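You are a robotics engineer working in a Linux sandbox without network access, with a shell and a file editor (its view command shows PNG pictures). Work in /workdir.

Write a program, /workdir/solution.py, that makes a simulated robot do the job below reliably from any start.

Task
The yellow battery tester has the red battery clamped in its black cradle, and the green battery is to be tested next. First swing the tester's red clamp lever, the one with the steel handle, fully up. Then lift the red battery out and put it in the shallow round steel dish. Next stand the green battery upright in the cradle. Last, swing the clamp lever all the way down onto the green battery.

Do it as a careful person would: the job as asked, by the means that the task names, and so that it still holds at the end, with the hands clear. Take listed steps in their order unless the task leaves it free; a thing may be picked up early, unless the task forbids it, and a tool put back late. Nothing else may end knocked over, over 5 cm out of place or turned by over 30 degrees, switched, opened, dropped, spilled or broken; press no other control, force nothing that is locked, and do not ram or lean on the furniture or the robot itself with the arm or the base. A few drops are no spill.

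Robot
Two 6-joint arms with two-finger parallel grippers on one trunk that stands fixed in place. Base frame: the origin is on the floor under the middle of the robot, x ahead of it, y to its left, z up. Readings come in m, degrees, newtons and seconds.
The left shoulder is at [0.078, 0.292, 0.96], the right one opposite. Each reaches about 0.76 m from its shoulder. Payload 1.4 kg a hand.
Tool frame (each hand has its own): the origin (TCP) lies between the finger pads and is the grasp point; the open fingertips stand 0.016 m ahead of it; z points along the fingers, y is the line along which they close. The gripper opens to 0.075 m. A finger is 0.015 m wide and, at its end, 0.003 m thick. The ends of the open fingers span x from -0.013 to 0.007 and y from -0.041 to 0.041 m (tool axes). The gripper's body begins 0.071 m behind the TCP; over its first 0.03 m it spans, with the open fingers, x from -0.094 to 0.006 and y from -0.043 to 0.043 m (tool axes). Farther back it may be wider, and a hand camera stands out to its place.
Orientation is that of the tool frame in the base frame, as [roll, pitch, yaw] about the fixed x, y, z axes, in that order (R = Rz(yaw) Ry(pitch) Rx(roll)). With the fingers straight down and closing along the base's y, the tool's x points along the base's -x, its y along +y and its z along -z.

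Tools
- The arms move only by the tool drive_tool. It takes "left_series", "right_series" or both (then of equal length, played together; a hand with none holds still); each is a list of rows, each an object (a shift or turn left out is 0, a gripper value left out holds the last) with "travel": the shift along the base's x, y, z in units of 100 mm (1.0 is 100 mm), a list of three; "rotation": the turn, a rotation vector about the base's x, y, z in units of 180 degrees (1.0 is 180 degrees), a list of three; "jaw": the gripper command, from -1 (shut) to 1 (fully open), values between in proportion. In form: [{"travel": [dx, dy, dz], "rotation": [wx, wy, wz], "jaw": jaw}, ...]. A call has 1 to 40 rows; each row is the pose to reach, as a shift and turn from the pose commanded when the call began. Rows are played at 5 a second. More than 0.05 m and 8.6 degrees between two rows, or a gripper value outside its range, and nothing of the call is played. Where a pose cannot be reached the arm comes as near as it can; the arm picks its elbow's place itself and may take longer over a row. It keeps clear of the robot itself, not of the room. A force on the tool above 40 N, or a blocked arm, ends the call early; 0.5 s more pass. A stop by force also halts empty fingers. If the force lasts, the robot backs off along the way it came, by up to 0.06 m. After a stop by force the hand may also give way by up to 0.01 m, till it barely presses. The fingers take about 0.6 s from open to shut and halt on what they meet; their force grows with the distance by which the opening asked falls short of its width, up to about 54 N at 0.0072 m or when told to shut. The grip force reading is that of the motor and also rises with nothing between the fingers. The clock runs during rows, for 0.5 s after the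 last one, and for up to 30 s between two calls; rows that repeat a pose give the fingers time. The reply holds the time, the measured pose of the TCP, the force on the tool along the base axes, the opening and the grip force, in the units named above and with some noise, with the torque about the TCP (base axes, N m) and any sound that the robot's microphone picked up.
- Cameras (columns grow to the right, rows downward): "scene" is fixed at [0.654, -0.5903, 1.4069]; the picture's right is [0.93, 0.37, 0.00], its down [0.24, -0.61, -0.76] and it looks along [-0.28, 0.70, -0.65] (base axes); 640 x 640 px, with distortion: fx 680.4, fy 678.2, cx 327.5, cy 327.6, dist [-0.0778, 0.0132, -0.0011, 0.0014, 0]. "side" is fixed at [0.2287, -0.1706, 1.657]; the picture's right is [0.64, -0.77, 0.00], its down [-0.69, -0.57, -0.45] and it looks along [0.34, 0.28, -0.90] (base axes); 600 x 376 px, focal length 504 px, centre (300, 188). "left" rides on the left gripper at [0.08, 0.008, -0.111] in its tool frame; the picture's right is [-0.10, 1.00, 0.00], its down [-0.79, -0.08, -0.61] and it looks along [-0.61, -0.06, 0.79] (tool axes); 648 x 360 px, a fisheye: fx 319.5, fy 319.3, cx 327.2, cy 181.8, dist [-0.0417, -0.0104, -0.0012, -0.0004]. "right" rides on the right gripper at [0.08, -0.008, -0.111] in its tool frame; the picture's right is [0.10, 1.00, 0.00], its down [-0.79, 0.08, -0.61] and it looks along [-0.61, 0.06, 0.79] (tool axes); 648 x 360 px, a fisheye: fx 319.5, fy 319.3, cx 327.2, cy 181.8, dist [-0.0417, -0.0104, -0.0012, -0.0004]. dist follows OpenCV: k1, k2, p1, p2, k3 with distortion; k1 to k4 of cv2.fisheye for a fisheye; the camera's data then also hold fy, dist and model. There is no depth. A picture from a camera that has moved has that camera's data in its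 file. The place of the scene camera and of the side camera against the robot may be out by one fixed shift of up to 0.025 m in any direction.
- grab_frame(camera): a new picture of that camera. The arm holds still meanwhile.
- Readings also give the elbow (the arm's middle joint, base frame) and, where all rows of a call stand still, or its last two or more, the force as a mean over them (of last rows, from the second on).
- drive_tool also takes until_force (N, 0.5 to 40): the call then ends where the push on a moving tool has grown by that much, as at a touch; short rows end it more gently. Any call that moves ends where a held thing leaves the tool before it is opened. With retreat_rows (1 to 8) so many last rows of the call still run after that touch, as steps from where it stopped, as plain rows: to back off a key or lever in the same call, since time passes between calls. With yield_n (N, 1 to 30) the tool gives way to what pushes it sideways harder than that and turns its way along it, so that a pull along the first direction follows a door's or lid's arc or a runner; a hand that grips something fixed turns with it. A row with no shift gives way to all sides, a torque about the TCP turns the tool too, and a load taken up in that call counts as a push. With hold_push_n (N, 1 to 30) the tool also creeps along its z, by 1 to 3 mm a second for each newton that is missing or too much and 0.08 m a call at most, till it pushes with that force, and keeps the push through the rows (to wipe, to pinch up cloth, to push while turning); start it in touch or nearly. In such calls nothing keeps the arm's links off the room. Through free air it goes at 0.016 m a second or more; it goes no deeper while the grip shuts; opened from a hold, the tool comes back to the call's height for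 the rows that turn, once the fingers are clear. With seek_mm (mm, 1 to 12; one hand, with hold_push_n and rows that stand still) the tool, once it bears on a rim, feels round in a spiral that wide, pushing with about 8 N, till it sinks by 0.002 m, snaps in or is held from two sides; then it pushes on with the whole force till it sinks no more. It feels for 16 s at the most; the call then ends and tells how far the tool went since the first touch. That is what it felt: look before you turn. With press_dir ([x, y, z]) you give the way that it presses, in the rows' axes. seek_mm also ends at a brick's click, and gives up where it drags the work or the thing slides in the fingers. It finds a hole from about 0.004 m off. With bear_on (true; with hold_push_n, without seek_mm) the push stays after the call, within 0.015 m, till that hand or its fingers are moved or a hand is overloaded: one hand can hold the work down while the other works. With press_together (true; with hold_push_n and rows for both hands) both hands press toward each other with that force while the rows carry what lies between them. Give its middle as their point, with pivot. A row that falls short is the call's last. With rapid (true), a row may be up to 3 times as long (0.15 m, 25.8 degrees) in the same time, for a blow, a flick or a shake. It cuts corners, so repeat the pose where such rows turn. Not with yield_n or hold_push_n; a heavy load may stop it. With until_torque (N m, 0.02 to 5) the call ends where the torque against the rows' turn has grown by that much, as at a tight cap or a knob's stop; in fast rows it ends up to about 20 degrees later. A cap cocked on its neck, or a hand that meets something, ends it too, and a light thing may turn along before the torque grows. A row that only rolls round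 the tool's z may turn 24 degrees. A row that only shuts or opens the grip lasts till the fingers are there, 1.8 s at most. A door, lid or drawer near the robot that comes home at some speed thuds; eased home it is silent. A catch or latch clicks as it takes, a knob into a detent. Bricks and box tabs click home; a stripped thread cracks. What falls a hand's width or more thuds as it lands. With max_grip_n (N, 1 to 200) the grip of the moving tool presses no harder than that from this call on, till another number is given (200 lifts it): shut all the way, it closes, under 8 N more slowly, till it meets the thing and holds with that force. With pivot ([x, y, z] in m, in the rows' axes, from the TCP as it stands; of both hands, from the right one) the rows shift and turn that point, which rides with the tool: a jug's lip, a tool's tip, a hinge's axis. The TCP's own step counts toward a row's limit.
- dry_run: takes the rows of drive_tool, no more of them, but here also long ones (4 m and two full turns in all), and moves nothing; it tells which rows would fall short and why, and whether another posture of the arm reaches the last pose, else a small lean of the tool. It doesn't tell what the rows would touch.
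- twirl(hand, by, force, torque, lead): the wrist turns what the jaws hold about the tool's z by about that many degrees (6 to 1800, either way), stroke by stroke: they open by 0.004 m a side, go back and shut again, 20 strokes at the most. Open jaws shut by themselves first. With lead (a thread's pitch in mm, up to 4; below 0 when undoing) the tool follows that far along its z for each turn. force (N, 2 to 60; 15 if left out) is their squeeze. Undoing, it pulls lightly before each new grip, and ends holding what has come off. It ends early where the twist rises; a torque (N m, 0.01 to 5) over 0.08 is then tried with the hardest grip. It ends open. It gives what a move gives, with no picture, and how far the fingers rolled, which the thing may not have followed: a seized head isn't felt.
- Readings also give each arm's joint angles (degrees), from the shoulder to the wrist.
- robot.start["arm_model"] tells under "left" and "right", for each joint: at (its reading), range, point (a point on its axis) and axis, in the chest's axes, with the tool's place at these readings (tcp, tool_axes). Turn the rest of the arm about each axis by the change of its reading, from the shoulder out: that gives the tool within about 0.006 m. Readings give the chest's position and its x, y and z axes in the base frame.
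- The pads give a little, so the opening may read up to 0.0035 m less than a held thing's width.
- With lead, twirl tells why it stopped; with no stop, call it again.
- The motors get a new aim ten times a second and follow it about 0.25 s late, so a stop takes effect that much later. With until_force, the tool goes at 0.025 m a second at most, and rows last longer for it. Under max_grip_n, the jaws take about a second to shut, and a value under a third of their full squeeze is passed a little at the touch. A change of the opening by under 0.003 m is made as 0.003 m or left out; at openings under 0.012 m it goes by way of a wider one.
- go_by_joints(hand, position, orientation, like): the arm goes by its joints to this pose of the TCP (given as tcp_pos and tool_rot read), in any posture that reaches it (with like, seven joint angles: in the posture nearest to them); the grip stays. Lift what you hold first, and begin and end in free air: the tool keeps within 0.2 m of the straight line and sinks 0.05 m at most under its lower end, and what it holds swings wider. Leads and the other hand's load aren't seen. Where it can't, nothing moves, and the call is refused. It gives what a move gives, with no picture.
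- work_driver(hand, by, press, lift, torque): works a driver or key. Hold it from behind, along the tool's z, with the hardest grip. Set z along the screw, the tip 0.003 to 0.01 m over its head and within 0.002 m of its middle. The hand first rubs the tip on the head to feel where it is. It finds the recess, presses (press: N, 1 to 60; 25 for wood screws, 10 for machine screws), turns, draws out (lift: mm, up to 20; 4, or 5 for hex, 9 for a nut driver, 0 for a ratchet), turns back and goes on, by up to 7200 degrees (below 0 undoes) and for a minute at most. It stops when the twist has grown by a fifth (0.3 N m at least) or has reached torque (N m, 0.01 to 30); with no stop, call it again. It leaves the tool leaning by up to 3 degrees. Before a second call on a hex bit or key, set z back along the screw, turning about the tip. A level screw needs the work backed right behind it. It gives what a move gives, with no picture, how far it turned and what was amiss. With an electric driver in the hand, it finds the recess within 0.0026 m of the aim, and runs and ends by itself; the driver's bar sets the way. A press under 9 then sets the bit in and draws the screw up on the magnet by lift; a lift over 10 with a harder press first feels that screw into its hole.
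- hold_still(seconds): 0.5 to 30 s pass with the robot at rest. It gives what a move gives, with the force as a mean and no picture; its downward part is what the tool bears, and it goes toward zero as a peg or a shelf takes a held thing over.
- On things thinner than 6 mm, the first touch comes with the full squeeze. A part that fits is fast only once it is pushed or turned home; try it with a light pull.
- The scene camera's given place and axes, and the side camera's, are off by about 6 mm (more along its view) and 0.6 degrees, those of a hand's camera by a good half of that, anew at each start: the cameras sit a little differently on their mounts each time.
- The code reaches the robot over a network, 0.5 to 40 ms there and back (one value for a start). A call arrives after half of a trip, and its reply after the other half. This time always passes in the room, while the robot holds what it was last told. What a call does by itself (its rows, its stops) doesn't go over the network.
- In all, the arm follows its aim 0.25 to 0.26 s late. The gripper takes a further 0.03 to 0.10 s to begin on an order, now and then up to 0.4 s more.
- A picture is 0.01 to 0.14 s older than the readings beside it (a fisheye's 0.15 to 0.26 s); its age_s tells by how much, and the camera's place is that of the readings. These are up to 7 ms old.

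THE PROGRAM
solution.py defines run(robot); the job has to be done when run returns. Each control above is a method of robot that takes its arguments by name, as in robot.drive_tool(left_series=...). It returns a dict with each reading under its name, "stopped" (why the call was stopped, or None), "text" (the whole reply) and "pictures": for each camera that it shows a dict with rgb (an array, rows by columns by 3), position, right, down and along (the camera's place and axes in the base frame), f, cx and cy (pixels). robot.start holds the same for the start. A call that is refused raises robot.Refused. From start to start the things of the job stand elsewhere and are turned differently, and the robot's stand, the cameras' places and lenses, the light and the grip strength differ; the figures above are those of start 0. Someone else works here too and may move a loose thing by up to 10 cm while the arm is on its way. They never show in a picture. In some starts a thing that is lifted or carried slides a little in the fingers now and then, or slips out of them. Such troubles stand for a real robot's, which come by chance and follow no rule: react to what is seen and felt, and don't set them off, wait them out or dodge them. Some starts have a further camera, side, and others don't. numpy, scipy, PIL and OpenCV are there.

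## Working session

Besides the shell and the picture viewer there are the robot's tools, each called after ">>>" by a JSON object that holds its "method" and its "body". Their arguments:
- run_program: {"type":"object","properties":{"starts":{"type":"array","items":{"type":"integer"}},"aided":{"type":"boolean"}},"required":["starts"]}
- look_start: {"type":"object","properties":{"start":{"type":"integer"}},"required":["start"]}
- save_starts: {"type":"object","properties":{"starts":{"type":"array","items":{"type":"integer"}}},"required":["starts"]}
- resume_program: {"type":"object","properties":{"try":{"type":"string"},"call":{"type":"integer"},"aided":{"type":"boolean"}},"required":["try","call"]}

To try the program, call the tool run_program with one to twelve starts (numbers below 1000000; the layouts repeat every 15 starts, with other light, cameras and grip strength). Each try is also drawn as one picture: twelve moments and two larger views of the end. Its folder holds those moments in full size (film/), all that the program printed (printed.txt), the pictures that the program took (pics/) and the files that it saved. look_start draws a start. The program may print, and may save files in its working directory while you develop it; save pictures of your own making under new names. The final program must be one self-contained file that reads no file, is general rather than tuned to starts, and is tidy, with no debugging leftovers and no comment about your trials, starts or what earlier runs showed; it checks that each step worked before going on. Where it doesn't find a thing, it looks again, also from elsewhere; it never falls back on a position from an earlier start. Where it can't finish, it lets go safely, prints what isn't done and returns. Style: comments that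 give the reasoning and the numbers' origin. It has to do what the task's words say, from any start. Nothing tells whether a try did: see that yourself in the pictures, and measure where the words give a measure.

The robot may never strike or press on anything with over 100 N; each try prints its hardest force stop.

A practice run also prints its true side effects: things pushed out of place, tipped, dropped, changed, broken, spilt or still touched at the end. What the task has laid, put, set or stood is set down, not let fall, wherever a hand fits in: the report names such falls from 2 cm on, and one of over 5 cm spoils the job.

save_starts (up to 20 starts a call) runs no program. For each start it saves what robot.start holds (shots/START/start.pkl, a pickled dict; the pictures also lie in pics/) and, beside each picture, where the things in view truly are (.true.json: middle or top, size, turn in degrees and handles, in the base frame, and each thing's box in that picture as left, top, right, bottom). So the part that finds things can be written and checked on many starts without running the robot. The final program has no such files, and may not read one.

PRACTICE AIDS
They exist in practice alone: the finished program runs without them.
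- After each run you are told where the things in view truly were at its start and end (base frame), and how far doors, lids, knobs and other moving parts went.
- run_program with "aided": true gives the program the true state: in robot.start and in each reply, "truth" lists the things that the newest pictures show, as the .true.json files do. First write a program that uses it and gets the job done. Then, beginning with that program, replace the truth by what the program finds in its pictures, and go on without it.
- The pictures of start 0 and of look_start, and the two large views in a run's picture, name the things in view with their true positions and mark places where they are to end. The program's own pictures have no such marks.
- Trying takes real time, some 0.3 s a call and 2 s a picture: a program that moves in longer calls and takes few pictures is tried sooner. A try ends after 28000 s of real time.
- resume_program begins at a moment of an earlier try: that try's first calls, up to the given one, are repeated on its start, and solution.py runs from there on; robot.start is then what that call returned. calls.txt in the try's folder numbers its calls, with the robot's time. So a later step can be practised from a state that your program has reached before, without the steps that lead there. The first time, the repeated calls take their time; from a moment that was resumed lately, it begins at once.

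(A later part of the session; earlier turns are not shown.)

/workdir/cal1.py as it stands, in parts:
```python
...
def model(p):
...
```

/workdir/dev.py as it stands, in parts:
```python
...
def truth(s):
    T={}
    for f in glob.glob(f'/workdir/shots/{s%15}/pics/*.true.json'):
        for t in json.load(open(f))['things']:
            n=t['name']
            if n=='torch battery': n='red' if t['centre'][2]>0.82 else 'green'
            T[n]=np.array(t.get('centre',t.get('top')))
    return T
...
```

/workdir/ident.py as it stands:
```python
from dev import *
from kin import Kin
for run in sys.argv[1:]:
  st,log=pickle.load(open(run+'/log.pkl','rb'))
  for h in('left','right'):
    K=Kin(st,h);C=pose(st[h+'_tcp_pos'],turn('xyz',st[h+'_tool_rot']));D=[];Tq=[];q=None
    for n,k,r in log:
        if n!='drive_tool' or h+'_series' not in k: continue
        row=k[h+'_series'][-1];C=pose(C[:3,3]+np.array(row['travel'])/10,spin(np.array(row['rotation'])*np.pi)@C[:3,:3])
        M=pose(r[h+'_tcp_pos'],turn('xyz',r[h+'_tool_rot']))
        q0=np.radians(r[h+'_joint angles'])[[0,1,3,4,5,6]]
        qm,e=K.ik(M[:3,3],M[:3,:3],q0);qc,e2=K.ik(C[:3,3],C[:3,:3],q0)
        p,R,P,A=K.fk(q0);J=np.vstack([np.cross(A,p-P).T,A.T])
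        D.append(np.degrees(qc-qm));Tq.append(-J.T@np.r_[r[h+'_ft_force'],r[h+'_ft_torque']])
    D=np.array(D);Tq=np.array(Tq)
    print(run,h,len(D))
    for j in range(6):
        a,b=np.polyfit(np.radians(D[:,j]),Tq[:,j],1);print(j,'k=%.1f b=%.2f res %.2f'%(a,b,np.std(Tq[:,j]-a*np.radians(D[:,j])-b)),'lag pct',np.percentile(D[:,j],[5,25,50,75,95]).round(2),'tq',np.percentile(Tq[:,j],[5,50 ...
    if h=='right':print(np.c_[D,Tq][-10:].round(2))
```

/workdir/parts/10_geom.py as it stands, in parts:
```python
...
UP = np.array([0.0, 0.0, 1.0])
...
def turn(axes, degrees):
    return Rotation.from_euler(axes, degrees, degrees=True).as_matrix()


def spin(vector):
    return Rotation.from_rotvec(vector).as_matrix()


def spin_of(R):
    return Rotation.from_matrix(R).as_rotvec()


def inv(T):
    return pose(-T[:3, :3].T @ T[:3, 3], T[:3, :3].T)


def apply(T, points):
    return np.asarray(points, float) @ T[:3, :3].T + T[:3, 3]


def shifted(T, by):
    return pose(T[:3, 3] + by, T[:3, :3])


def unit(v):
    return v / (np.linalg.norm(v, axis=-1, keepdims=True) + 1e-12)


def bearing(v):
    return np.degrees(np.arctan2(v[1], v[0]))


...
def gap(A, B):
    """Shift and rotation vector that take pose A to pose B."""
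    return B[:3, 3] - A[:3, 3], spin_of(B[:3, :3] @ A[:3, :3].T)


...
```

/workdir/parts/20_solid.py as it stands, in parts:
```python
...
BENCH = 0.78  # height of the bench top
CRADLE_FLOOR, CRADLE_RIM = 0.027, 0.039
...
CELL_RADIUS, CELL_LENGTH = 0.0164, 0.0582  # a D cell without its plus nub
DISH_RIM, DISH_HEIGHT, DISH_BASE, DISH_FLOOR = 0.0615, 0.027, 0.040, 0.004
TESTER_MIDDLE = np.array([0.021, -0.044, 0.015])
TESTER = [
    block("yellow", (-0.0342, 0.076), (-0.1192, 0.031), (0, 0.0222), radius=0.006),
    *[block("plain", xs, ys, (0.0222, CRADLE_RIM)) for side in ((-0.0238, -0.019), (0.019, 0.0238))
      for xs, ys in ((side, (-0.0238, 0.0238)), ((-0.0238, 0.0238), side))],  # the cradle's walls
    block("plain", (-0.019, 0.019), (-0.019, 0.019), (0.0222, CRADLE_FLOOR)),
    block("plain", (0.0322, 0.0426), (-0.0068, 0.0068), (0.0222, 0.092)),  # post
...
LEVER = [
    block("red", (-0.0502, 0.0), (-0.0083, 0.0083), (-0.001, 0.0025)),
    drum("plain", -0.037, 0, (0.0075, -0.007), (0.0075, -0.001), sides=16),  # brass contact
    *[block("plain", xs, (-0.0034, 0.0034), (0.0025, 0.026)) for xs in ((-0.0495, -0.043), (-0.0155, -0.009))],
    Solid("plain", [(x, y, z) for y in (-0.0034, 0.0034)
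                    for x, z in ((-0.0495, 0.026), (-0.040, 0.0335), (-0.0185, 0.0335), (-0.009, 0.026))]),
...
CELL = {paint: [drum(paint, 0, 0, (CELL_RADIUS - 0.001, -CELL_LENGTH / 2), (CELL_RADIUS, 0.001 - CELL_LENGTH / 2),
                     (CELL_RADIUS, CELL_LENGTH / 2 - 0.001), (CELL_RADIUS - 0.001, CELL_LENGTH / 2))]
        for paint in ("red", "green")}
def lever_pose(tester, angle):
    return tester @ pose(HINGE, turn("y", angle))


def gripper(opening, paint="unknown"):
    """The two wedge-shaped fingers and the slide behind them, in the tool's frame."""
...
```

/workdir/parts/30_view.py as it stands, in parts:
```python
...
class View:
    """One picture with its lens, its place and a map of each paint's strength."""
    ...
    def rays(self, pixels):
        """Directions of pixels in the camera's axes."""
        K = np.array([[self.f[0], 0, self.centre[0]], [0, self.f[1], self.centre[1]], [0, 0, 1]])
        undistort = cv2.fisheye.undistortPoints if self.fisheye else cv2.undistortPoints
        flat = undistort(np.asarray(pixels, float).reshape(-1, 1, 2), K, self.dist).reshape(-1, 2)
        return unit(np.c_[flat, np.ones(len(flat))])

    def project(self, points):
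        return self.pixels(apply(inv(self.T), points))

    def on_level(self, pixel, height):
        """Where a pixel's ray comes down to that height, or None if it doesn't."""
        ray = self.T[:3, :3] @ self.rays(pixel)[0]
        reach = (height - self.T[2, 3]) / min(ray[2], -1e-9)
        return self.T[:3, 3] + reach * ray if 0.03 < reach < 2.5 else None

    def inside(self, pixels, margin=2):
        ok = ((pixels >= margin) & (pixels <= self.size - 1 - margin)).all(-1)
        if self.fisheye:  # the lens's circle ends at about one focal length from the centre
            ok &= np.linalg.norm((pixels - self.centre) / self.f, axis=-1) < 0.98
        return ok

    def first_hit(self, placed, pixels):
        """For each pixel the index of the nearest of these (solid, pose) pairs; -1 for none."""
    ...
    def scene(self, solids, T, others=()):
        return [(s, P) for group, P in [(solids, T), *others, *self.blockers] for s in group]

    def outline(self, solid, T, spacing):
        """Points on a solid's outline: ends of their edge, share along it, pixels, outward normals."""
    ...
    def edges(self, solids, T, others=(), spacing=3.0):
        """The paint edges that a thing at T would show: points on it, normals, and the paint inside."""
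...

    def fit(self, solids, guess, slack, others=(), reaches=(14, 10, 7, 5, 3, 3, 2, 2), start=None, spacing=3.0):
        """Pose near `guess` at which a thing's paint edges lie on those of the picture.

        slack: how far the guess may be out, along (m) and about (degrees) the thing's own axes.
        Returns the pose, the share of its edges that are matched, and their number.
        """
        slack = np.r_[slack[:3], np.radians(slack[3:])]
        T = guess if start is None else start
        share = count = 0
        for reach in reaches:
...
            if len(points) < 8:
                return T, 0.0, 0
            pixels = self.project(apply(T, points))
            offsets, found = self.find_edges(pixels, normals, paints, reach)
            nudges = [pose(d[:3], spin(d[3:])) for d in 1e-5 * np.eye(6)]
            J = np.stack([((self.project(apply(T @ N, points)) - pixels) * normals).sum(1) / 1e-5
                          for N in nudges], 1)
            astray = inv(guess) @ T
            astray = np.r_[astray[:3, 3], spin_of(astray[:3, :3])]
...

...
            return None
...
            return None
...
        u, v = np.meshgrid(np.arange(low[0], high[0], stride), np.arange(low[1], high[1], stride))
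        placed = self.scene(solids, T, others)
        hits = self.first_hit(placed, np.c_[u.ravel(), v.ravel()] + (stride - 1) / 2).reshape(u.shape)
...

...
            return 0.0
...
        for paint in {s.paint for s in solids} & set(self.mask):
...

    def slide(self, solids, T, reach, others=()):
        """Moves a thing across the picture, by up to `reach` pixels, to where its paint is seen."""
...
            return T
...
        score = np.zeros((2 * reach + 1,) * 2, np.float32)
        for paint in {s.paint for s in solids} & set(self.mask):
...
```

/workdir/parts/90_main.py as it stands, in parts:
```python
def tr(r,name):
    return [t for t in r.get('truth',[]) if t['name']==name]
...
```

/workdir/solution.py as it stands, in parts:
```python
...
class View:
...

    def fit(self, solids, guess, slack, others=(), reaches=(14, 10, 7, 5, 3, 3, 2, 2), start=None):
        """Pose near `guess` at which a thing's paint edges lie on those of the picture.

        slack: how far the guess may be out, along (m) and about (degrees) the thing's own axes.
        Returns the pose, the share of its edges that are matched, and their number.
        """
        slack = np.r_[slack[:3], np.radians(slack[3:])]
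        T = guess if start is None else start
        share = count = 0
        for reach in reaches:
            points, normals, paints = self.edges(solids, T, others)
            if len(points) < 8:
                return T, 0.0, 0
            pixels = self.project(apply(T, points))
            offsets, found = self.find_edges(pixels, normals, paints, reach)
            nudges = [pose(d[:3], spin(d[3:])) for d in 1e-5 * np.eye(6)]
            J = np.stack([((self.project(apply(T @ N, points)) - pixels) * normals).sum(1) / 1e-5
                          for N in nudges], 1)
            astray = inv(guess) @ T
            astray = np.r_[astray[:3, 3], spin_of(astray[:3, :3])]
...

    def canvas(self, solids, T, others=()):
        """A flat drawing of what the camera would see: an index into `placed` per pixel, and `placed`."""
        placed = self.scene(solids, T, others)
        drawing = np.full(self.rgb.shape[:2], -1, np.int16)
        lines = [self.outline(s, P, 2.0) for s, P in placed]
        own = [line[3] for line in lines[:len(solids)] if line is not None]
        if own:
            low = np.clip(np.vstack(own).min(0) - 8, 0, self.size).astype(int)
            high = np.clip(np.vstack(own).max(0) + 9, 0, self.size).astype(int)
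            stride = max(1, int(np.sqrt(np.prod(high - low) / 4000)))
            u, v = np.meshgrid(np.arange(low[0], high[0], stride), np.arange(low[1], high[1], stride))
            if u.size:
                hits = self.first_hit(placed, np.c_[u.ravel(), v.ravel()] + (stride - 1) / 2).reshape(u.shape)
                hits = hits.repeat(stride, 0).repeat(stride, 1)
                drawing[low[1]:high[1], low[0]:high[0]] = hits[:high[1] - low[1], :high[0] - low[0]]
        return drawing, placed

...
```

```bash
cd /workdir; python3 ident.py runs/006_*
```

```text
runs/006_start13 left 74
0 k=42.2 b=-0.03 res 0.23 lag pct [-0.29 -0.16 -0.01  0.2   0.34] tq [-0.46 -0.04  0.43]
1 k=-13.2 b=-0.16 res 0.46 lag pct [-0.83 -0.54 -0.05  0.3   0.55] tq [-0.77 -0.22  0.62]
2 k=110.0 b=-0.07 res 0.46 lag pct [-0.74 -0.56 -0.24  0.41  0.68] tq [-1.71 -0.47  1.4 ]
3 k=-44.7 b=-0.27 res 0.58 lag pct [-0.73 -0.45 -0.21  0.11  0.54] tq [-1.09 -0.2   0.88]
4 k=-5.2 b=0.02 res 0.10 lag pct [-0.49 -0.19 -0.06  0.44  0.62] tq [-0.15  0.02  0.17]
5 k=9.2 b=-0.01 res 0.05 lag pct [-0.38 -0.17  0.05  0.39  0.5 ] tq [-0.11 -0.01  0.11]
runs/006_start13 right 18
0 k=43.0 b=-0.00 res 0.31 lag pct [-0.15 -0.07 -0.04  0.09  0.26] tq [-0.56 -0.01  0.52]
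1 k=90.5 b=-0.80 res 1.20 lag pct [0.35 0.77 0.96 1.89 3.24] tq [-1.21  1.24  3.91]
2 k=113.5 b=-0.67 res 0.88 lag pct [-0.97 -0.33  0.88  1.22  1.67] tq [-2.22  0.7   2.86]
3 k=18.0 b=-0.68 res 0.98 lag pct [-0.32 -0.08  1.25  3.67  4.83] tq [-1.67 -0.01  1.38]
4 k=2.7 b=0.07 res 0.12 lag pct [-0.05  0.17  0.35  0.45  0.84] tq [-0.09  0.06  0.27]
5 k=3.9 b=-0.03 res 0.06 lag pct [-0.27 -0.13  0.06  0.17  0.32] tq [-0.13 -0.02  0.06]
[[ 0.05  0.42  1.08 -0.22  0.26  0.08  0.13  1.85  1.99  1.11 -0.09  0.01]
 [-0.04  0.71  0.69  1.84  0.17  0.01 -0.13  1.44  1.62  0.92  0.   -0.02]
 [-0.07  0.92  1.11  2.03  0.16 -0.15 -0.52  1.01 -0.3  -0.53  0.25 -0.06]
 [-0.09  1.23  1.24  2.62  0.18 -0.24  0.23  2.85  2.51  1.24 -0.09  0.05]
 [-0.09  1.59  1.31  3.19  0.28 -0.25 -0.19  2.82  2.42  1.19  0.05 -0.02]
 [-0.07  1.99  1.27  3.83  0.46 -0.17  0.19  2.59  1.57  0.56  0.04 -0.04]
 [-0.05  2.43  1.14  4.6   0.64 -0.08 -0.06  3.    1.39  0.32  0.16  0.01]
 [-0.12  2.9   1.15  4.91  0.68  0.05  0.04  2.62  0.83 -0.06  0.18 -0.06]
 [-0.07  3.19  1.62  4.74  0.83  0.15 -0.3   3.47  0.96 -0.21  0.26 -0.05]
 [-0.06  3.51  1.93  4.81  0.92  0.08  0.29  6.4   4.87  2.16  0.01  0.08]]
runs/006_start8 left 74
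0 k=55.3 b=-0.03 res 0.27 lag pct [-0.3  -0.16 -0.08  0.12  0.25] tq [-0.51 -0.09  0.55]
1 k=-13.2 b=-0.09 res 0.48 lag pct [-0.68 -0.48  0.17  0.47  0.59] tq [-0.77 -0.17  0.74]
2 k=109.3 b=0.33 res 0.48 lag pct [-0.9  -0.73 -0.4   0.18  0.49] tq [-1.59 -0.35  1.44]
3 k=-32.2 b=-0.05 res 0.58 lag pct [-0.57 -0.14  0.16  0.37  0.83] tq [-1.02 -0.21  0.86]
4 k=-9.6 b=0.02 res 0.12 lag pct [-0.53 -0.26 -0.08  0.23  0.42] tq [-0.23  0.03  0.22]
5 k=9.8 b=-0.03 res 0.06 lag pct [-0.3  -0.1   0.14  0.36  0.48] tq [-0.13 -0.01  0.12]
runs/006_start8 right 16
0 k=-13.6 b=0.05 res 0.20 lag pct [-0.13 -0.05  0.04  0.19  0.28] tq [-0.24  0.02  0.31]
1 k=74.1 b=-0.27 res 0.45 lag pct [0.4  0.72 1.05 2.39 3.56] tq [-0.16  1.58  4.28]
2 k=93.2 b=-0.27 res 0.40 lag pct [-0.54  0.29  0.69  1.21  1.77] tq [-1.3   0.96  2.6 ]
3 k=10.5 b=-0.19 res 0.32 lag pct [-0.63 -0.05  2.55  5.    6.64] tq [-0.84  0.37  1.02]
4 k=4.9 b=0.04 res 0.06 lag pct [-0.3   0.17  0.37  0.52  0.77] tq [-0.03  0.07  0.17]
5 k=2.9 b=-0.01 res 0.03 lag pct [-0.28 -0.12  0.06  0.2   0.34] tq [-0.06  0.    0.04]
[[ 0.21  0.67  0.82  0.12  0.39  0.11 -0.34  1.2   0.92  0.36  0.15 -0.02]
 [ 0.19  0.92  0.72  1.72  0.33  0.08 -0.21  1.75  1.01  0.37  0.13 -0.05]
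 [ 0.06  1.19  0.55  3.37  0.26  0.04  0.06  1.72  1.28  0.58  0.05  0.  ]
 [ 0.06  1.55  0.66  4.2   0.51 -0.03  0.18  1.45  0.82  0.36  0.    0.01]
 [-0.04  1.92  0.95  4.45  0.55 -0.15 -0.12  2.6   2.06  0.93  0.1   0.01]
 [-0.08  2.29  1.16  4.88  0.66 -0.27  0.21  2.58  1.28  0.48  0.09  0.02]
 [-0.12  2.71  1.35  5.34  0.45 -0.32  0.38  2.91  1.63  0.62  0.04 -0.02]
 [-0.12  3.13  1.62  5.58  0.35 -0.11 -0.1   4.07  2.43  0.92  0.18 -0.05]
 [-0.01  3.48  1.74  6.37  0.73  0.14  0.04  4.21  2.14  0.79  0.16 -0.02]
 [-0.04  3.8   1.86  7.43  0.87  0.22  0.28  4.52  3.1   1.3   0.08  0.03]]
```

```bash
cd /workdir; cat > parts/50_hand.py <<'E'

# ---------------------------------------------------------------- the arms

WIDEST = 0.075  # the jaws' full opening
JOINTS = [0, 1, 3, 4, 5, 6]  # the third of the seven readings is no joint
# From the joints' lag behind their command: N m per radian under load, and the lag that friction leaves.
STIFFNESS = np.array([80.0, 80.0, 80.0, 10.0, 10.0, 10.0])
FRICTION_LAG = np.radians([0.2, 0.5, 0.55, 0.42, 0.4, 0.35])


class Trouble(Exception):
    """A step didn't work; the text says what was seen."""


class Arm:
    """The joints of one arm, from the robot's own model."""

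    def __init__(self, model, chest):
        self.at = np.radians(model["at"])[JOINTS]
        self.low, self.high = np.radians(model["range"])[JOINTS].T
        self.points = apply(chest, model["point"])[JOINTS]
        self.axes = unit(np.array(model["axis"])[JOINTS] @ chest[:3, :3].T)
        self.tool = chest @ pose(model["tcp"], Rotation.from_matrix(np.transpose(model["tool_axes"])).as_matrix())

    def forward(self, angles):
        """Tool poses and Jacobians for rows of joint angles."""
        T = np.tile(np.eye(4), (len(angles), 1, 1))
        points, axes = [], []
        for k in range(6):
            points.append(T[:, :3, :3] @ self.points[k] + T[:, :3, 3])
            axes.append(T[:, :3, :3] @ self.axes[k])
            joint = np.tile(np.eye(4), (len(angles), 1, 1))
            joint[:, :3, :3] = spin(np.outer(angles[:, k] - self.at[k], self.axes[k]))
            joint[:, :3, 3] = self.points[k] - joint[:, :3, :3] @ self.points[k]
            T = T @ joint
        T = T @ self.tool
        points, axes = np.stack(points, 2), np.stack(axes, 2)
        return T, np.concatenate([np.cross(axes, T[:, :3, 3:] - points, axis=1), axes], 1)

    def inverse(self, poses):
        """Joint angles for these poses, and the degrees that each has to spare (below 0: out of reach)."""
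        poses = np.asarray(poses)
        angles = np.tile(np.radians([0.0, 45, 60, 50, 90, 0]), (len(poses), 1))  # elbow up, wrist straight
        heading = np.arctan2(*(poses[:, :2, 3] - self.points[0, :2]).T[::-1])
        angles[:, 0] = heading * self.axes[0, 2]
        weight = np.array([1, 1, 1, 0.2, 0.2, 0.2])
        for _ in range(40):
            T, J = self.forward(angles)
            error = weight * np.c_[poses[:, :3, 3] - T[:, :3, 3],
                                   spin_of(poses[:, :3, :3] @ T[:, :3, :3].transpose(0, 2, 1))]
            if np.abs(error).max() < 1e-5:
                break
            Jt = (J * weight[:, None]).transpose(0, 2, 1)
            step = np.linalg.solve(Jt @ Jt.transpose(0, 2, 1) + 2e-5 * np.eye(6), Jt @ error[..., None])[..., 0]
            step *= np.minimum(1, 0.35 / (np.abs(step).max(1, keepdims=True) + 1e-12))
            angles = np.clip(angles + step, self.low - 0.1, self.high + 0.1)
        spare = np.degrees(np.minimum(angles - self.low, self.high - angles))
        spare[:, 2] = (spare[:, 2] - 8) / 2.5  # near its stretch the elbow buys little reach per degree
        return angles, np.where(np.abs(error).max(1) < 5e-4, spare.min(1), -10.0)


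def between(start, waypoints, step):
    """Poses on straight lines through the waypoints, at most `step` and 5 degrees apart."""
    poses = []
    for end in waypoints:
        shift, rotation = gap(start, end)
        n = int(np.ceil(max(1, np.linalg.norm(shift) / step, np.degrees(np.linalg.norm(rotation)) / 5)))
        poses += [pose(start[:3, 3] + shift * i / n, spin(rotation * i / n) @ start[:3, :3]) for i in range(1, n + 1)]
        start = end
    return poses


class Hand:
    """One arm with its gripper and camera.

    The readings are some millimetres and degrees out. `offset` and `twist`, measured with the hand's
    camera, turn them into the pose that the tool really has among the things on the bench.
    """

    def __init__(self, robot, side):
        self.robot, self.side, self.reply = robot, side, robot.start
        self.arm = Arm(robot.start["arm_model"][side],
                       pose(robot.start["chest position"], np.transpose(robot.start["chest axes"])))
        self.offset, self.twist, self.placed = np.zeros(3), np.eye(3), False
        self.mount, self.mount_known = inv(self.reading) @ View(robot.start["pictures"][side]).T, False
        self.lag = np.zeros(6)  # how far friction keeps each joint behind its command
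        self.strain = np.zeros(6)  # how much further the command leads because the hand bears on something
        self.carrying = None  # the paint of the battery in the jaws
        self.cell = np.eye(4)  # and its pose in the tool's frame

    def value(self, name):
        return np.array(self.reply[f"{self.side}_{name}"], float)

    @property
    def reading(self):
        return pose(self.value("tcp_pos"), turn("xyz", self.value("tool_rot")))

    @property
    def pose(self):
        return shifted(self.reading @ pose(rotation=self.twist), self.offset)

    @property
    def position(self):
        return self.pose[:3, 3]

    @property
    def opening(self):
        return float(self.value("opening"))

    def correct(self, true_pose):
        read = self.reading
        self.offset, self.twist = true_pose[:3, 3] - read[:3, 3], read[:3, :3].T @ true_pose[:3, :3]
        self.placed = True

    def solve(self, poses):
        return self.arm.inverse([shifted(T, -self.offset) @ pose(rotation=self.twist.T) for T in poses])

    def spare(self, poses):
        return self.solve(poses)[1]

    def calibrate(self, view):
        """Finds the camera's true place on the hand from the outline of the open fingers."""
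        view.T, view.blockers = self.pose @ self.mount, []
        fingers = gripper(self.opening, "dark")
        slack = [0.004] * 3 + [0.3] * 3  # the stated error of the mount
        fits = [view.fit(fingers, self.pose, slack, reaches=(reach, 12, 8, 6, 4, 3, 2, 2)) for reach in (12, 24)]
        T, share, _ = max(fits, key=lambda fit: fit[1])
        if share > 0.75:
            self.mount, self.mount_known = inv(T) @ view.T, True

    def see(self, picture=None):
        """A view through this hand's camera; the picture lags, so the hand must have come to rest."""
        view = View(picture or self.robot.grab_frame(camera=self.side)["pictures"][self.side])
        if not self.mount_known and self.opening > 0.06:
            self.calibrate(view)
        view.T, view.blockers = self.pose @ self.mount, [(gripper(max(self.opening, 0.001)), self.pose)]
        return view

    def send(self, steps, opening=None, **options):
        """Plays (shift, rotation vector) rows, each counted from the present command."""
        jaw = {} if opening is None else {"jaw": float(np.clip(2 * opening / WIDEST - 1, -1, 1))}
        rows = [{"travel": (10 * d).tolist(), "rotation": (w / np.pi).tolist(), **jaw} for d, w in steps]
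        self.reply = self.robot.drive_tool(**{f"{self.side}_series": rows}, **options)
        if self.carrying and opening is None and self.opening < 1.4 * CELL_RADIUS:
            paint, self.carrying = self.carrying, None
            raise Trouble(f"the {paint} battery left the fingers")
        if self.reply["stopped"] or "out of reach" in self.reply["text"]:
            self.lag[:], self.strain[:] = 0, 0
            raise Trouble(f"the {self.side} arm didn't finish a move ({self.reply['stopped'] or 'out of reach'})")

    def jaws(self, opening, force=200):
        self.send([(np.zeros(3), np.zeros(3))] * 3, opening, max_grip_n=force)

    def move(self, *waypoints, step=0.015, touching=False, push=None, opening=None):
        """Moves through the waypoints, each joint's command leading by its friction.

        touching: what the hand falls short is remembered as strain, to be taken back by a later push.
        push: the force to end with, which the soft joints give only if their commands lead by its torque.
        """
        poses = between(self.pose, waypoints, step)
        angles, spare = self.solve([self.pose] + poses)
        if spare[1:].min() < min(spare[0], 0) - 1.5:
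            raise Trouble(f"the {self.side} arm can't reach there")
        strain = self.strain
        if push is not None:
            strain = self.arm.forward(angles[-1:])[1][0, :3].T @ push / STIFFNESS
        commands = [angles[0] + self.lag + self.strain]
        lag = self.lag
        for i in range(1, len(angles)):
            # A joint that hardly has to move isn't pushed through its friction, or it would hunt.
            heed = np.clip((angles[i] - angles[i - 1]) / np.radians(0.06), -1, 1)
            lag = lag + np.abs(heed) * (np.sign(heed) * FRICTION_LAG - lag)
            commands.append(angles[i] + lag + self.strain + (strain - self.strain) * i / len(poses))
        commanded = self.arm.forward(np.array(commands))[0]
        # Rows beyond the robot's limit of 0.05 m are split; a change of push gets short ones.
        rows = [row for a, b in zip(commanded, commanded[1:])
                for row in between(a, [b], 0.045 if push is None else 0.008)]
        base = commanded[0]
        for i in range(0, len(rows), 39):
            part = rows[i:i + 39]
            self.send([gap(base, row) for row in part + part[-1:]], opening)
            base = part[-1]
        behind = commands[-1] - strain - self.solve([self.pose])[0][0]
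        self.lag = np.clip(behind, -FRICTION_LAG, FRICTION_LAG)
        self.strain = strain + behind - self.lag if touching else strain

    def go(self, *waypoints, within=0.002, **options):
        """Moves in free air, and takes out what is left of the error at the end."""
        self.move(*waypoints, **options)
        for _ in range(3):
            shift, rotation = gap(self.pose, waypoints[-1])
            if np.linalg.norm(shift) < within and np.linalg.norm(rotation) < np.radians(2):
                break
            self.move(waypoints[-1], step=0.006)

    def relax(self):
        """Takes the command back to where the hand is, so that it doesn't jump when it lets go."""
        if self.strain.any():
            self.move(self.pose, push=np.zeros(3))

E
cat > parts/40_find.py <<'E'

# ---------------------------------------------------------------- finding things

WORK_AREA = np.array([[0.18, -0.6], [0.86, 0.6]])  # the part of the bench that the arms reach


def in_work_area(point):
    return point is not None and (WORK_AREA[0] < point[:2]).all() and (point[:2] < WORK_AREA[1]).all()


def blobs(view, paint, height, smallest, largest):
    """Patches of a paint with about the right area (m^2), as points at that height over the bench."""
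    mask = cv2.morphologyEx(view.mask[paint].astype(np.uint8), cv2.MORPH_CLOSE, np.ones((3, 3), np.uint8))
    _, _, stats, centres = cv2.connectedComponentsWithStats(mask)
    for pixels, centre in zip(stats[1:, cv2.CC_STAT_AREA], centres[1:]):
        point = view.on_level(centre, BENCH + height) if pixels > 40 and view.inside(centre) else None
        if in_work_area(point):
            if smallest < pixels * (np.linalg.norm(point - view.T[:3, 3]) / view.f[0]) ** 2 < largest:
                yield centre, point


def upright(T):
    """The same place and heading, standing on the bench."""
    return pose((T[0, 3], T[1, 3], BENCH), turn("z", bearing(T[:3, 0])))


def tester_parts(tester, angle, cell=None):
    """What stands on the tester, as (solids, pose) pairs."""
    parts = [(LEVER, lever_pose(tester, angle))]
    if cell:
        parts.append((CELL[cell], seat(tester)))
    return parts


def seat(tester):
    """The pose of a battery that stands in the cradle."""
    return tester @ pose((0, 0, CRADLE_FLOOR + CELL_LENGTH / 2))


def find_tester(view, angle, cell, slack):
    """The tester at any place and heading in one view: (pose, matched edge points), or None."""
    best = None
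    for _, point in blobs(view, "yellow", 0.02, 0.002, 0.03):
        guesses = []
        for yaw in range(-180, 180, 15):
            T = pose(rotation=turn("z", yaw))
            T = upright(shifted(T, point - apply(T, TESTER_MIDDLE)))
            T = view.slide(TESTER, T, 30, tester_parts(T, angle, cell))
            guesses.append((view.agreement(TESTER + [s for s in []], T, tester_parts(T, angle, cell)), T))
        for _, T in sorted(guesses, key=lambda guess: -guess[0])[:3]:
            for reaches in ((12, 9, 7, 5), (5, 3, 2, 2)):  # what stands on it moves along between rounds
                T, share, count = view.fit(TESTER, upright(T), slack, tester_parts(T, angle, cell), reaches, T)
            if share > 0.7 and count > 50 and (best is None or count * share > best[0]):
                best = (count * share, T, count)
    return best and best[1:]


def find_lever(view, tester, others):
    """The lever's angle, or None: its red plate is fitted with only the hinge free."""
    slack = [0.0006] * 3 + [0.3, 30, 0.3]
    likely = sorted(range(0, 110, 6), key=lambda a: -view.agreement(LEVER, lever_pose(tester, a), others))[:3]
    fits = [view.fit(LEVER, lever_pose(tester, a), slack, others, (6, 4, 3, 2, 2), spacing=1.5) for a in likely]
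    T, share, count = max(fits, key=lambda fit: fit[1] * fit[2])
    along = tester[:3, :3].T @ T[:3, 0]
    return np.degrees(np.arctan2(-along[2], along[0])) if share > 0.6 and count > 12 else None


def cell_pose(middle, axis):
    side = unit(np.cross(axis, (1, 0, 0) if abs(axis[2]) > 0.7 else UP))
    return pose(middle, np.c_[np.cross(side, axis), side, axis])


def fit_cell(view, paint, guess, others, shift=0.012, lean=3.0, reach=40):
    """A battery near a guess: (pose, merit from 0 to 1), or None."""
    T, share, count = view.locate(CELL[paint], guess, [shift] * 3 + [lean, lean, 1], others, reach, spacing=2.0)
    merit = share * view.agreement(CELL[paint], T, others)
    return (T, merit) if share > 0.65 and count > 18 and merit > 0.5 else None


def find_cells(view, paint, others):
    """Every battery of that paint in one view, standing or lying: a list of (pose, merit)."""
    found = []
    for pixel, _ in blobs(view, paint, 0.025, 0.0002, 0.005):
        guesses = []
        for height, axis in [(CELL_LENGTH / 2, UP)] + [(CELL_RADIUS, turn("z", a)[:, 0]) for a in range(0, 180, 20)]:
            middle = view.on_level(pixel, BENCH + height)
            if middle is not None:
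                T = view.slide(CELL[paint], cell_pose(middle, axis), 25, others)
                guesses.append((view.agreement(CELL[paint], T, others), T))
        best = sorted(guesses[1:], key=lambda guess: -guess[0])[:2]
        fits = [fit_cell(view, paint, T, others, lean=3.0 if T[2, 2] > 0.7 else 8.0, reach=15)
                for agreement, T in guesses[:1] + best if agreement > 0.4]
        if any(fits):
            found.append(max(filter(None, fits), key=lambda fit: fit[1]))
    return found


def ring_scores(view, xs, ys, radius, height, hidden):
    """For each place on a level grid, how much of a circle about it lies on edges that run its way."""
    grid = np.stack([*np.meshgrid(xs, ys), np.full((len(ys), len(xs)), height)], -1)
    pixels = view.project(grid).astype(np.float32)
    grey = np.log(cv2.GaussianBlur(view.grey, (0, 0), 0.7) + 25)
    du, dv = (cv2.remap(cv2.Sobel(grey, cv2.CV_32F, *d) / 8, pixels, None, cv2.INTER_LINEAR) for d in ((1, 0), (0, 1)))
    by_y, by_x = np.gradient(pixels, axis=(0, 1))
    slope = (du * by_x[..., 0] + dv * by_x[..., 1]) + 1j * (du * by_y[..., 0] + dv * by_y[..., 1])
    shown = view.inside(pixels) & (cv2.remap(hidden, pixels, None, cv2.INTER_NEAREST) == 0)
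    # With doubled angles, bright and dark edges count alike and the bench's straight slots cancel out.
    edge = shown * np.minimum(np.hypot(du, dv) / 0.025, 1) * np.exp(2j * np.angle(slope))
    cell = xs[1] - xs[0]
    n = int(radius / cell) + 4
    y, x = np.mgrid[-n:n + 1, -n:n + 1] * cell
    ring = np.exp(-0.5 * ((np.hypot(x, y) - radius) / 0.0013) ** 2)
    ring /= ring.sum()

    def around(values, kernel):
        return cv2.filter2D(values.astype(np.float32), -1, kernel.astype(np.float32), borderType=cv2.BORDER_CONSTANT)

    twice = 2 * np.arctan2(y, x)
    total = around(edge.real, ring * np.cos(twice)) + around(edge.imag, ring * np.sin(twice))
    return total / np.maximum(around(shown, ring), 0.7)


def find_dish(view, others, area=WORK_AREA, rises=(0.0,)):
    """The middle of the dish's underside and its score: the best match of its rim and its floor's edge."""
    xs, ys = (np.arange(low - 0.065, high + 0.065, 0.0015) for low, high in area.T)
    hidden = view.cover(others)
    best = (None, 0.0)
    for rise in rises:
        score = (0.6 * ring_scores(view, xs, ys, DISH_RIM, BENCH + rise + DISH_HEIGHT, hidden)
                 + 0.4 * ring_scores(view, xs, ys, DISH_BASE, BENCH + rise + DISH_FLOOR, hidden))
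        j, i = np.unravel_index(score.argmax(), score.shape)
        if score[j, i] > best[1]:
            best = (np.array([xs[i], ys[j], BENCH + rise]), float(score[j, i]))
    return best

E
python3 - <<'E'
s=open('/workdir/parts/30_view.py').read()
s=s.replace("reaches=(14, 10, 7, 5, 3, 3, 2, 2), start=None):","reaches=(14, 10, 7, 5, 3, 3, 2, 2), start=None, spacing=3.0):")
s=s.replace("points, normals, paints = self.edges(solids, T, others)\n            if len","points, normals, paints = self.edges(solids, T, others, spacing)\n            if len")
s=s[:s.index("    def canvas(")]+'''    def draw(self, solids, T, others):
        """The paint that the camera would see about a thing: its box in the picture, paints, and which are its own."""
        lines = [line[3] for line in (self.outline(s, T, 4.0) for s in solids) if line is not None]
        if not lines:
            return None
        low = np.clip(np.vstack(lines).min(0) - 6, 0, self.size).astype(int)
        high = np.clip(np.vstack(lines).max(0) + 7, 0, self.size).astype(int)
        if (high - low).min() < 8:
            return None
        stride = max(1, int(np.sqrt(np.prod(high - low) / 1500)))
        u, v = np.meshgrid(np.arange(low[0], high[0], stride), np.arange(low[1], high[1], stride))
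        placed = self.scene(solids, T, others)
        hits = self.first_hit(placed, np.c_[u.ravel(), v.ravel()] + (stride - 1) / 2).reshape(u.shape)
        hits = hits.repeat(stride, 0).repeat(stride, 1)[:high[1] - low[1], :high[0] - low[0]]
        paints = np.array([s.paint for s, _ in placed] + ["room"])[hits]
        return np.s_[low[1]:high[1], low[0]:high[0]], paints, (hits >= 0) & (hits < len(solids))

    def agreement(self, solids, T, others=()):
        """From 0 to 1: how well the patches of paint of a thing at T cover those in the picture."""
        drawing = self.draw(solids, T, others)
        if drawing is None:
            return 0.0
        box, paints, own = drawing
        both = either = 0
        for paint in {s.paint for s in solids} & set(self.mask):
            mine, seen = own & (paints == paint), self.mask[paint][box]
            both += (mine & seen).sum()
            either += (mine | (seen & (paints != paint) & (paints != "unknown"))).sum()
        return both / (either + 10)

    def slide(self, solids, T, reach, others=()):
        """Moves a thing across the picture, by up to `reach` pixels, to where its paint is seen."""
        drawing = self.draw(solids, T, others)
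        if drawing is None or drawing[2].sum() < 20:
            return T
        (rows, columns), paints, own = drawing
        score = np.zeros((2 * reach + 1,) * 2, np.float32)
        for paint in {s.paint for s in solids} & set(self.mask):
            stencil = np.select([own & (paints == paint), (paints == paint) | (paints == "unknown")], [1, 0], -0.7)
            seen = np.pad(self.mask[paint], reach)[rows.start:rows.stop + 2 * reach,
                                                   columns.start:columns.stop + 2 * reach]
            score += cv2.matchTemplate(seen.astype(np.float32), stencil.astype(np.float32), cv2.TM_CCORR)
        away = np.hypot(*np.mgrid[-reach:reach + 1, -reach:reach + 1]) / reach
        dv, du = np.unravel_index((score * (1 - 0.15 * away) - away).argmax(), score.shape)
        middle = np.argwhere(own).mean(0)[::-1] + (columns.start, rows.start)
        before, after = self.rays([middle, middle + (du - reach, dv - reach)]) @ self.T[:3, :3].T
        return shifted(T, (after - before) * np.linalg.norm(T[:3, 3] - self.T[:3, 3]))

    def locate(self, solids, guess, slack, others=(), reach=40, spacing=3.0):
        """Like fit, for a guess that may be `reach` pixels out; the best of several beginnings."""
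        tries = [self.fit(solids, guess, slack, others, (6, 4, 3, 2, 2), spacing=spacing)]
        if tries[0][1] < 0.9:
            near = self.slide(solids, guess, reach, others)
            sight = near[:3, 3] - self.T[:3, 3]
            for farther in (0, 0.08, -0.08):
                tries.append(self.fit(solids, guess, slack, others, start=shifted(near, farther * sight),
                                      spacing=spacing))
                if tries[-1][1] > 0.85:
                    break
        return max(tries, key=lambda t: t[1] * t[2])

    def cover(self, others):
        """A mask of the pixels that these things and the blockers take up."""
        mask = np.zeros(self.grey.shape, np.uint8)
        for solid, T in self.scene([], None, others):
            line = self.outline(solid, T, 3.0)
            if line is not None:
                cv2.fillPoly(mask, [line[3].round().astype(np.int32)], 1)
        return cv2.dilate(mask, np.ones((5, 5), np.uint8))

'''
open('/workdir/parts/30_view.py','w').write(s)
s=open('/workdir/parts/40_find.py').read()
s=s.replace("TESTER + [s for s in []]","TESTER")
open('/workdir/parts/40_find.py','w').write(s)
E
cat > t_find.py <<'E'
from dev import *
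import time
class Rb: pass
for s in map(int,sys.argv[1:]):
    st=pickle.load(open(f'shots/{s}/start.pkl','rb'));tr=truth(s);rb=Rb();rb.start=st
    for c in st['pictures']:
        t0=time.time()
        if c in('left','right'): h=Hand(rb,c);v=h.see(st['pictures'][c]);sl=[.03,.03,.012,3,3,20]
        else: v=View(st['pictures'][c]);sl=[.03,.03,.02,.7,.7,20]
        f=find_tester(v,1,'red',sl);t1=time.time()
        W=pose(tr['battery tester cradle']-(0,0,.027));out=f'{s:2d} {c:5s}'
        if f:
            out+=' T %s %.1f n%d'%((1000*(f[0]-W)[:3,3]).round(),bearing(f[0][:3,0]),f[1]);v.T=W@inv(f[0])@v.T
            a=find_lever(v,W,[(TESTER,W),(CELL['red'],seat(W))]);out+=' lev %s'%(a and round(a,1))
        else: out+=' T none'
        oth=[(TESTER,W)]+tester_parts(W,1,'red')
        g=find_cells(v,'green',oth);t2=time.time()
        out+=' G '+' '.join('%s z%.1f m%.2f'%((1000*(T[:3,3]-tr['green'])).round(),T[2,2],m) for T,m in g)
        d,sc=find_dish(v,oth);out+=' D %s %.2f'%(d is not None and (1000*(d-tr['steel parts dish'])[:2]).round(),sc)
        print(out,' t %.1f %.1f %.1f'%(t1-t0,t2-t1,time.time()-t2),flush=True)
E
export OMP_NUM_THREADS=1; python3 t_find.py 0 1 2 3 4 5 6 > o1.txt & python3 t_find.py 7 8 9 10 11 12 13 > o2.txt; wait; cat o1.txt o2.txt
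```

```text
 0 scene T [-8.  5.  7.] -0.2 n259 lev 0.3 G [ 0.  9. -8.] z1.0 m0.62 D [ 2. -2.] 0.67  t 1.7 1.1 0.7
 0 right T none G  D [-9.  5.] 0.50  t 0.1 0.0 0.3
 0 left  T none G  D [-46.  37.] 0.48  t 1.1 0.5 0.3
 0 side  T [ 1. 11.  2.] -0.0 n138 lev 3.1 G [ 1.  3. -3.] z1.0 m0.87 D [-1. -4.] 0.71  t 0.9 0.6 0.3
 1 scene T [ 5. -5.  4.] 0.3 n283 lev 0.9 G [-0.  0. -1.] z1.0 m0.93 D [ 4. -2.] 0.74  t 1.0 0.7 0.3
 1 right T [-18.   6. -10.] 1.3 n116 lev None G  D [ 1. -4.] 0.60  t 1.1 0.1 0.3
 1 left  T [ 6.  5. -7.] 3.2 n104 lev None G [-3.  1. -2.] z1.0 m0.84 D [1. 1.] 0.68  t 1.2 1.0 0.3
 1 side  T [10.  3.  0.] 0.1 n133 lev 1.1 G [-1.  2. -3.] z1.0 m0.84 D [-1. -2.] 0.71  t 2.5 0.8 0.4
 2 scene T [-9. -8. 13.] 0.2 n289 lev 0.9 G [-0. -0. -0.] z1.0 m0.92 D [ 0. -0.] 0.66  t 1.1 0.9 0.3
 2 right T none G  D [ 0. -5.] 0.50  t 1.5 0.0 0.4
 2 left  T none G  D [-45.  51.] 0.50  t 1.2 0.7 0.3
 2 side  T [ -2. -10.   6.] 0.0 n186 lev 2.3 G [-1.  1. -0.] z1.0 m0.83 D [ 2. -0.] 0.71  t 1.0 1.5 0.5
 3 scene T [ 8. -7.  7.] -0.1 n283 lev 1.8 G [-1.  2.  1.] z1.0 m0.91 D [ 0. -4.] 0.62  t 1.7 1.2 0.4
 3 right T none G  D [-1. 19.] 0.53  t 1.2 0.0 0.3
 3 left  T none G [-41.  24.   2.] z1.0 m0.79 D [-22.  43.] 0.55  t 2.5 0.5 0.5
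 3 side  T [10. -5.  6.] -0.0 n169 lev 0.6 G [-1.  0. -2.] z1.0 m0.88 D [-1. -2.] 0.73  t 1.2 0.9 0.3
 4 scene T [ 2. -4.  8.] -0.0 n251 lev 1.2 G [-1.  3. -4.] z1.0 m0.90 D [ 2. -3.] 0.70  t 1.1 1.0 0.3
 4 right T [8. 2. 2.] -0.9 n110 lev None G  D [ 0. -6.] 0.52  t 1.4 0.2 0.3
 4 left  T [-12.   2. -15.] -1.5 n114 lev None G  D [ 0. -0.] 0.69  t 1.2 1.1 0.5
 4 side  T [11. -6. 11.] 0.1 n157 lev -0.5 G [-0.  0. -1.] z1.0 m0.89 D [2. 1.] 0.71  t 1.1 0.7 0.3
 5 scene T [ -5. -10.   2.] -0.1 n325 lev 1.0 G [1. 3. 3.] z1.0 m0.92 D [3. 2.] 0.71  t 1.2 1.5 0.3
 5 right T none G [ -7. -45. -10.] z0.0 m0.67 D [-14. -28.] 0.64  t 1.1 0.6 0.3
 5 left  T none G [ 1. -7. -7.] z1.0 m0.68 D [-12.  -3.] 0.65  t 1.1 0.5 0.3
 5 side  T [-11.   8.  12.] -0.6 n164 lev 1.6 G [-0.  1. -1.] z1.0 m0.89 D [ 1. -3.] 0.68  t 1.2 0.9 0.4
 6 scene T [13. 15.  5.] -0.2 n213 lev 0.9 G [ 0. -1. -0.] z1.0 m0.88 D [-107.  787.] 0.48  t 1.7 1.3 0.3
 6 right T [-8. 10. 10.] 0.4 n117 lev None G  D [ 1. -5.] 0.38  t 1.1 0.1 0.3
 6 left  T none G [ 10. -12.  -6.] z1.0 m0.57 D [  4. -10.] 0.69  t 1.2 0.7 0.3
 6 side  T [ 8.  0. -4.] -0.4 n140 lev 1.8 G [-1.  1. -2.] z1.0 m0.87 D [-1. -1.] 0.84  t 1.1 0.7 0.3
 7 scene T [9. 1. 6.] 0.0 n327 lev 0.9 G [ 1. -1.  0.] z1.0 m0.92 D [ 3. -3.] 0.74  t 1.6 1.0 0.4
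 7 right T [16. -3.  3.] -3.7 n135 lev 1.5 G  D [-0. -3.] 0.63  t 1.3 0.3 0.3
 7 left  T none G [ 16. -18.  -7.] z1.0 m0.80 D [ 372. -420.] 0.42  t 1.0 0.6 0.3
 7 side  T [ 11. -10.   9.] -0.1 n171 lev 0.2 G [-1.  3. -3.] z1.0 m0.81 D [ 1. -1.] 0.71  t 0.9 0.6 0.3
 8 scene T [-3.  1. 16.] 0.1 n216 lev 1.1 G [-11.  11. -13.] z1.0 m0.71 D [ 3. -3.] 0.65  t 1.0 0.9 0.3
 8 right T none G [ 7. 13. -2.] z1.0 m0.72 D [-9.  9.] 0.76  t 0.1 0.7 0.5
 8 left  T none G  D [-12.   2.] 0.65  t 0.1 0.7 0.3
 8 side  T [-6. -9.  5.] 0.0 n163 lev 2.2 G [-1.  1. -2.] z1.0 m0.90 D [-0. -3.] 0.71  t 1.0 0.7 0.3
 9 scene T [-13.  -6.  14.] 0.2 n276 lev 1.0 G [ 0. -2.  0.] z1.0 m0.94 D [ 2. -4.] 0.72  t 1.3 1.0 0.3
 9 right T [9. 7. 7.] 0.1 n108 lev None G  D [-4. -5.] 0.61  t 1.2 0.7 0.3
 9 left  T [-6.  6. -6.] 0.3 n64 lev None G  D [2. 2.] 0.70  t 1.1 0.5 0.3
 9 side  T [ 0. -0. 13.] -0.1 n104 lev 2.0 G [-0.  1. -1.] z1.0 m0.81 D [2. 1.] 0.74  t 2.2 0.9 0.3
10 scene T [ 9.  1. 13.] -0.5 n260 lev 0.7 G [ 1. -1.  1.] z1.0 m0.94 D [ 1. -2.] 0.70  t 1.3 1.5 0.7
10 right T [-6. 18.  9.] 1.9 n85 lev None G  D [-5. -8.] 0.40  t 2.3 0.1 0.3
10 left  T none G [-11.  -9.  -8.] z1.0 m0.69 D [ -8. -11.] 0.60  t 0.1 0.9 0.3
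10 side  T [ 1. -1. -1.] 0.2 n147 lev 1.6 G [-0.  2. -2.] z1.0 m0.88 D [-0. -2.] 0.76  t 1.4 0.9 0.6
11 scene T [ 9.  9. 17.] -0.8 n223 lev 1.2 G [-2. -1.  0.] z1.0 m0.90 D [-1. -3.] 0.61  t 1.5 0.9 0.3
11 right T [-15.   5.   3.] 1.4 n65 lev None G  D [304. 764.] 0.42  t 1.3 0.4 0.4
11 left  T none G [-9. -8. -3.] z1.0 m0.68 D [-26.   3.] 0.70  t 0.1 0.8 0.3
11 side  T [-8.  3. 10.] -0.0 n129 lev 2.6 G [-1. -0. -1.] z1.0 m0.83 D [ 1. -1.] 0.65  t 1.0 0.5 0.3
12 scene T [-14.  -6.   7.] -0.3 n204 lev 0.6 G [ 0.  1. -1.] z1.0 m0.92 D [ 2. -3.] 0.72  t 1.2 0.7 0.3
12 right T [-16.   2. -18.] 2.8 n132 lev -2.6 G  D [ 0. -3.] 0.46  t 1.1 0.2 0.3
12 left  T [  1. -25.   3.] -3.8 n94 lev 1.2 G [-2.  2. -1.] z1.0 m0.85 D [ 2. -1.] 0.56  t 2.0 0.7 0.3
12 side  T [-7.  7.  2.] 0.1 n134 lev 8.7 G [ 0.  1. -1.] z1.0 m0.85 D [ 414. -262.] 0.48  t 2.8 0.7 0.4
13 scene T [12.  6.  7.] -0.4 n247 lev 0.7 G [-1. -1. -1.] z1.0 m0.89 D [-0. -5.] 0.66  t 1.2 0.9 0.3
13 right T none G  D [ -3. -11.] 0.58  t 0.9 0.0 0.3
13 left  T none G  D [  9. -26.] 0.69  t 1.0 0.2 0.3
13 side  T [16. 12.  1.] -0.1 n105 lev -0.4 G [ 0.  2. -2.] z1.0 m0.76 D [-0. -3.] 0.81  t 2.1 0.5 0.3
```

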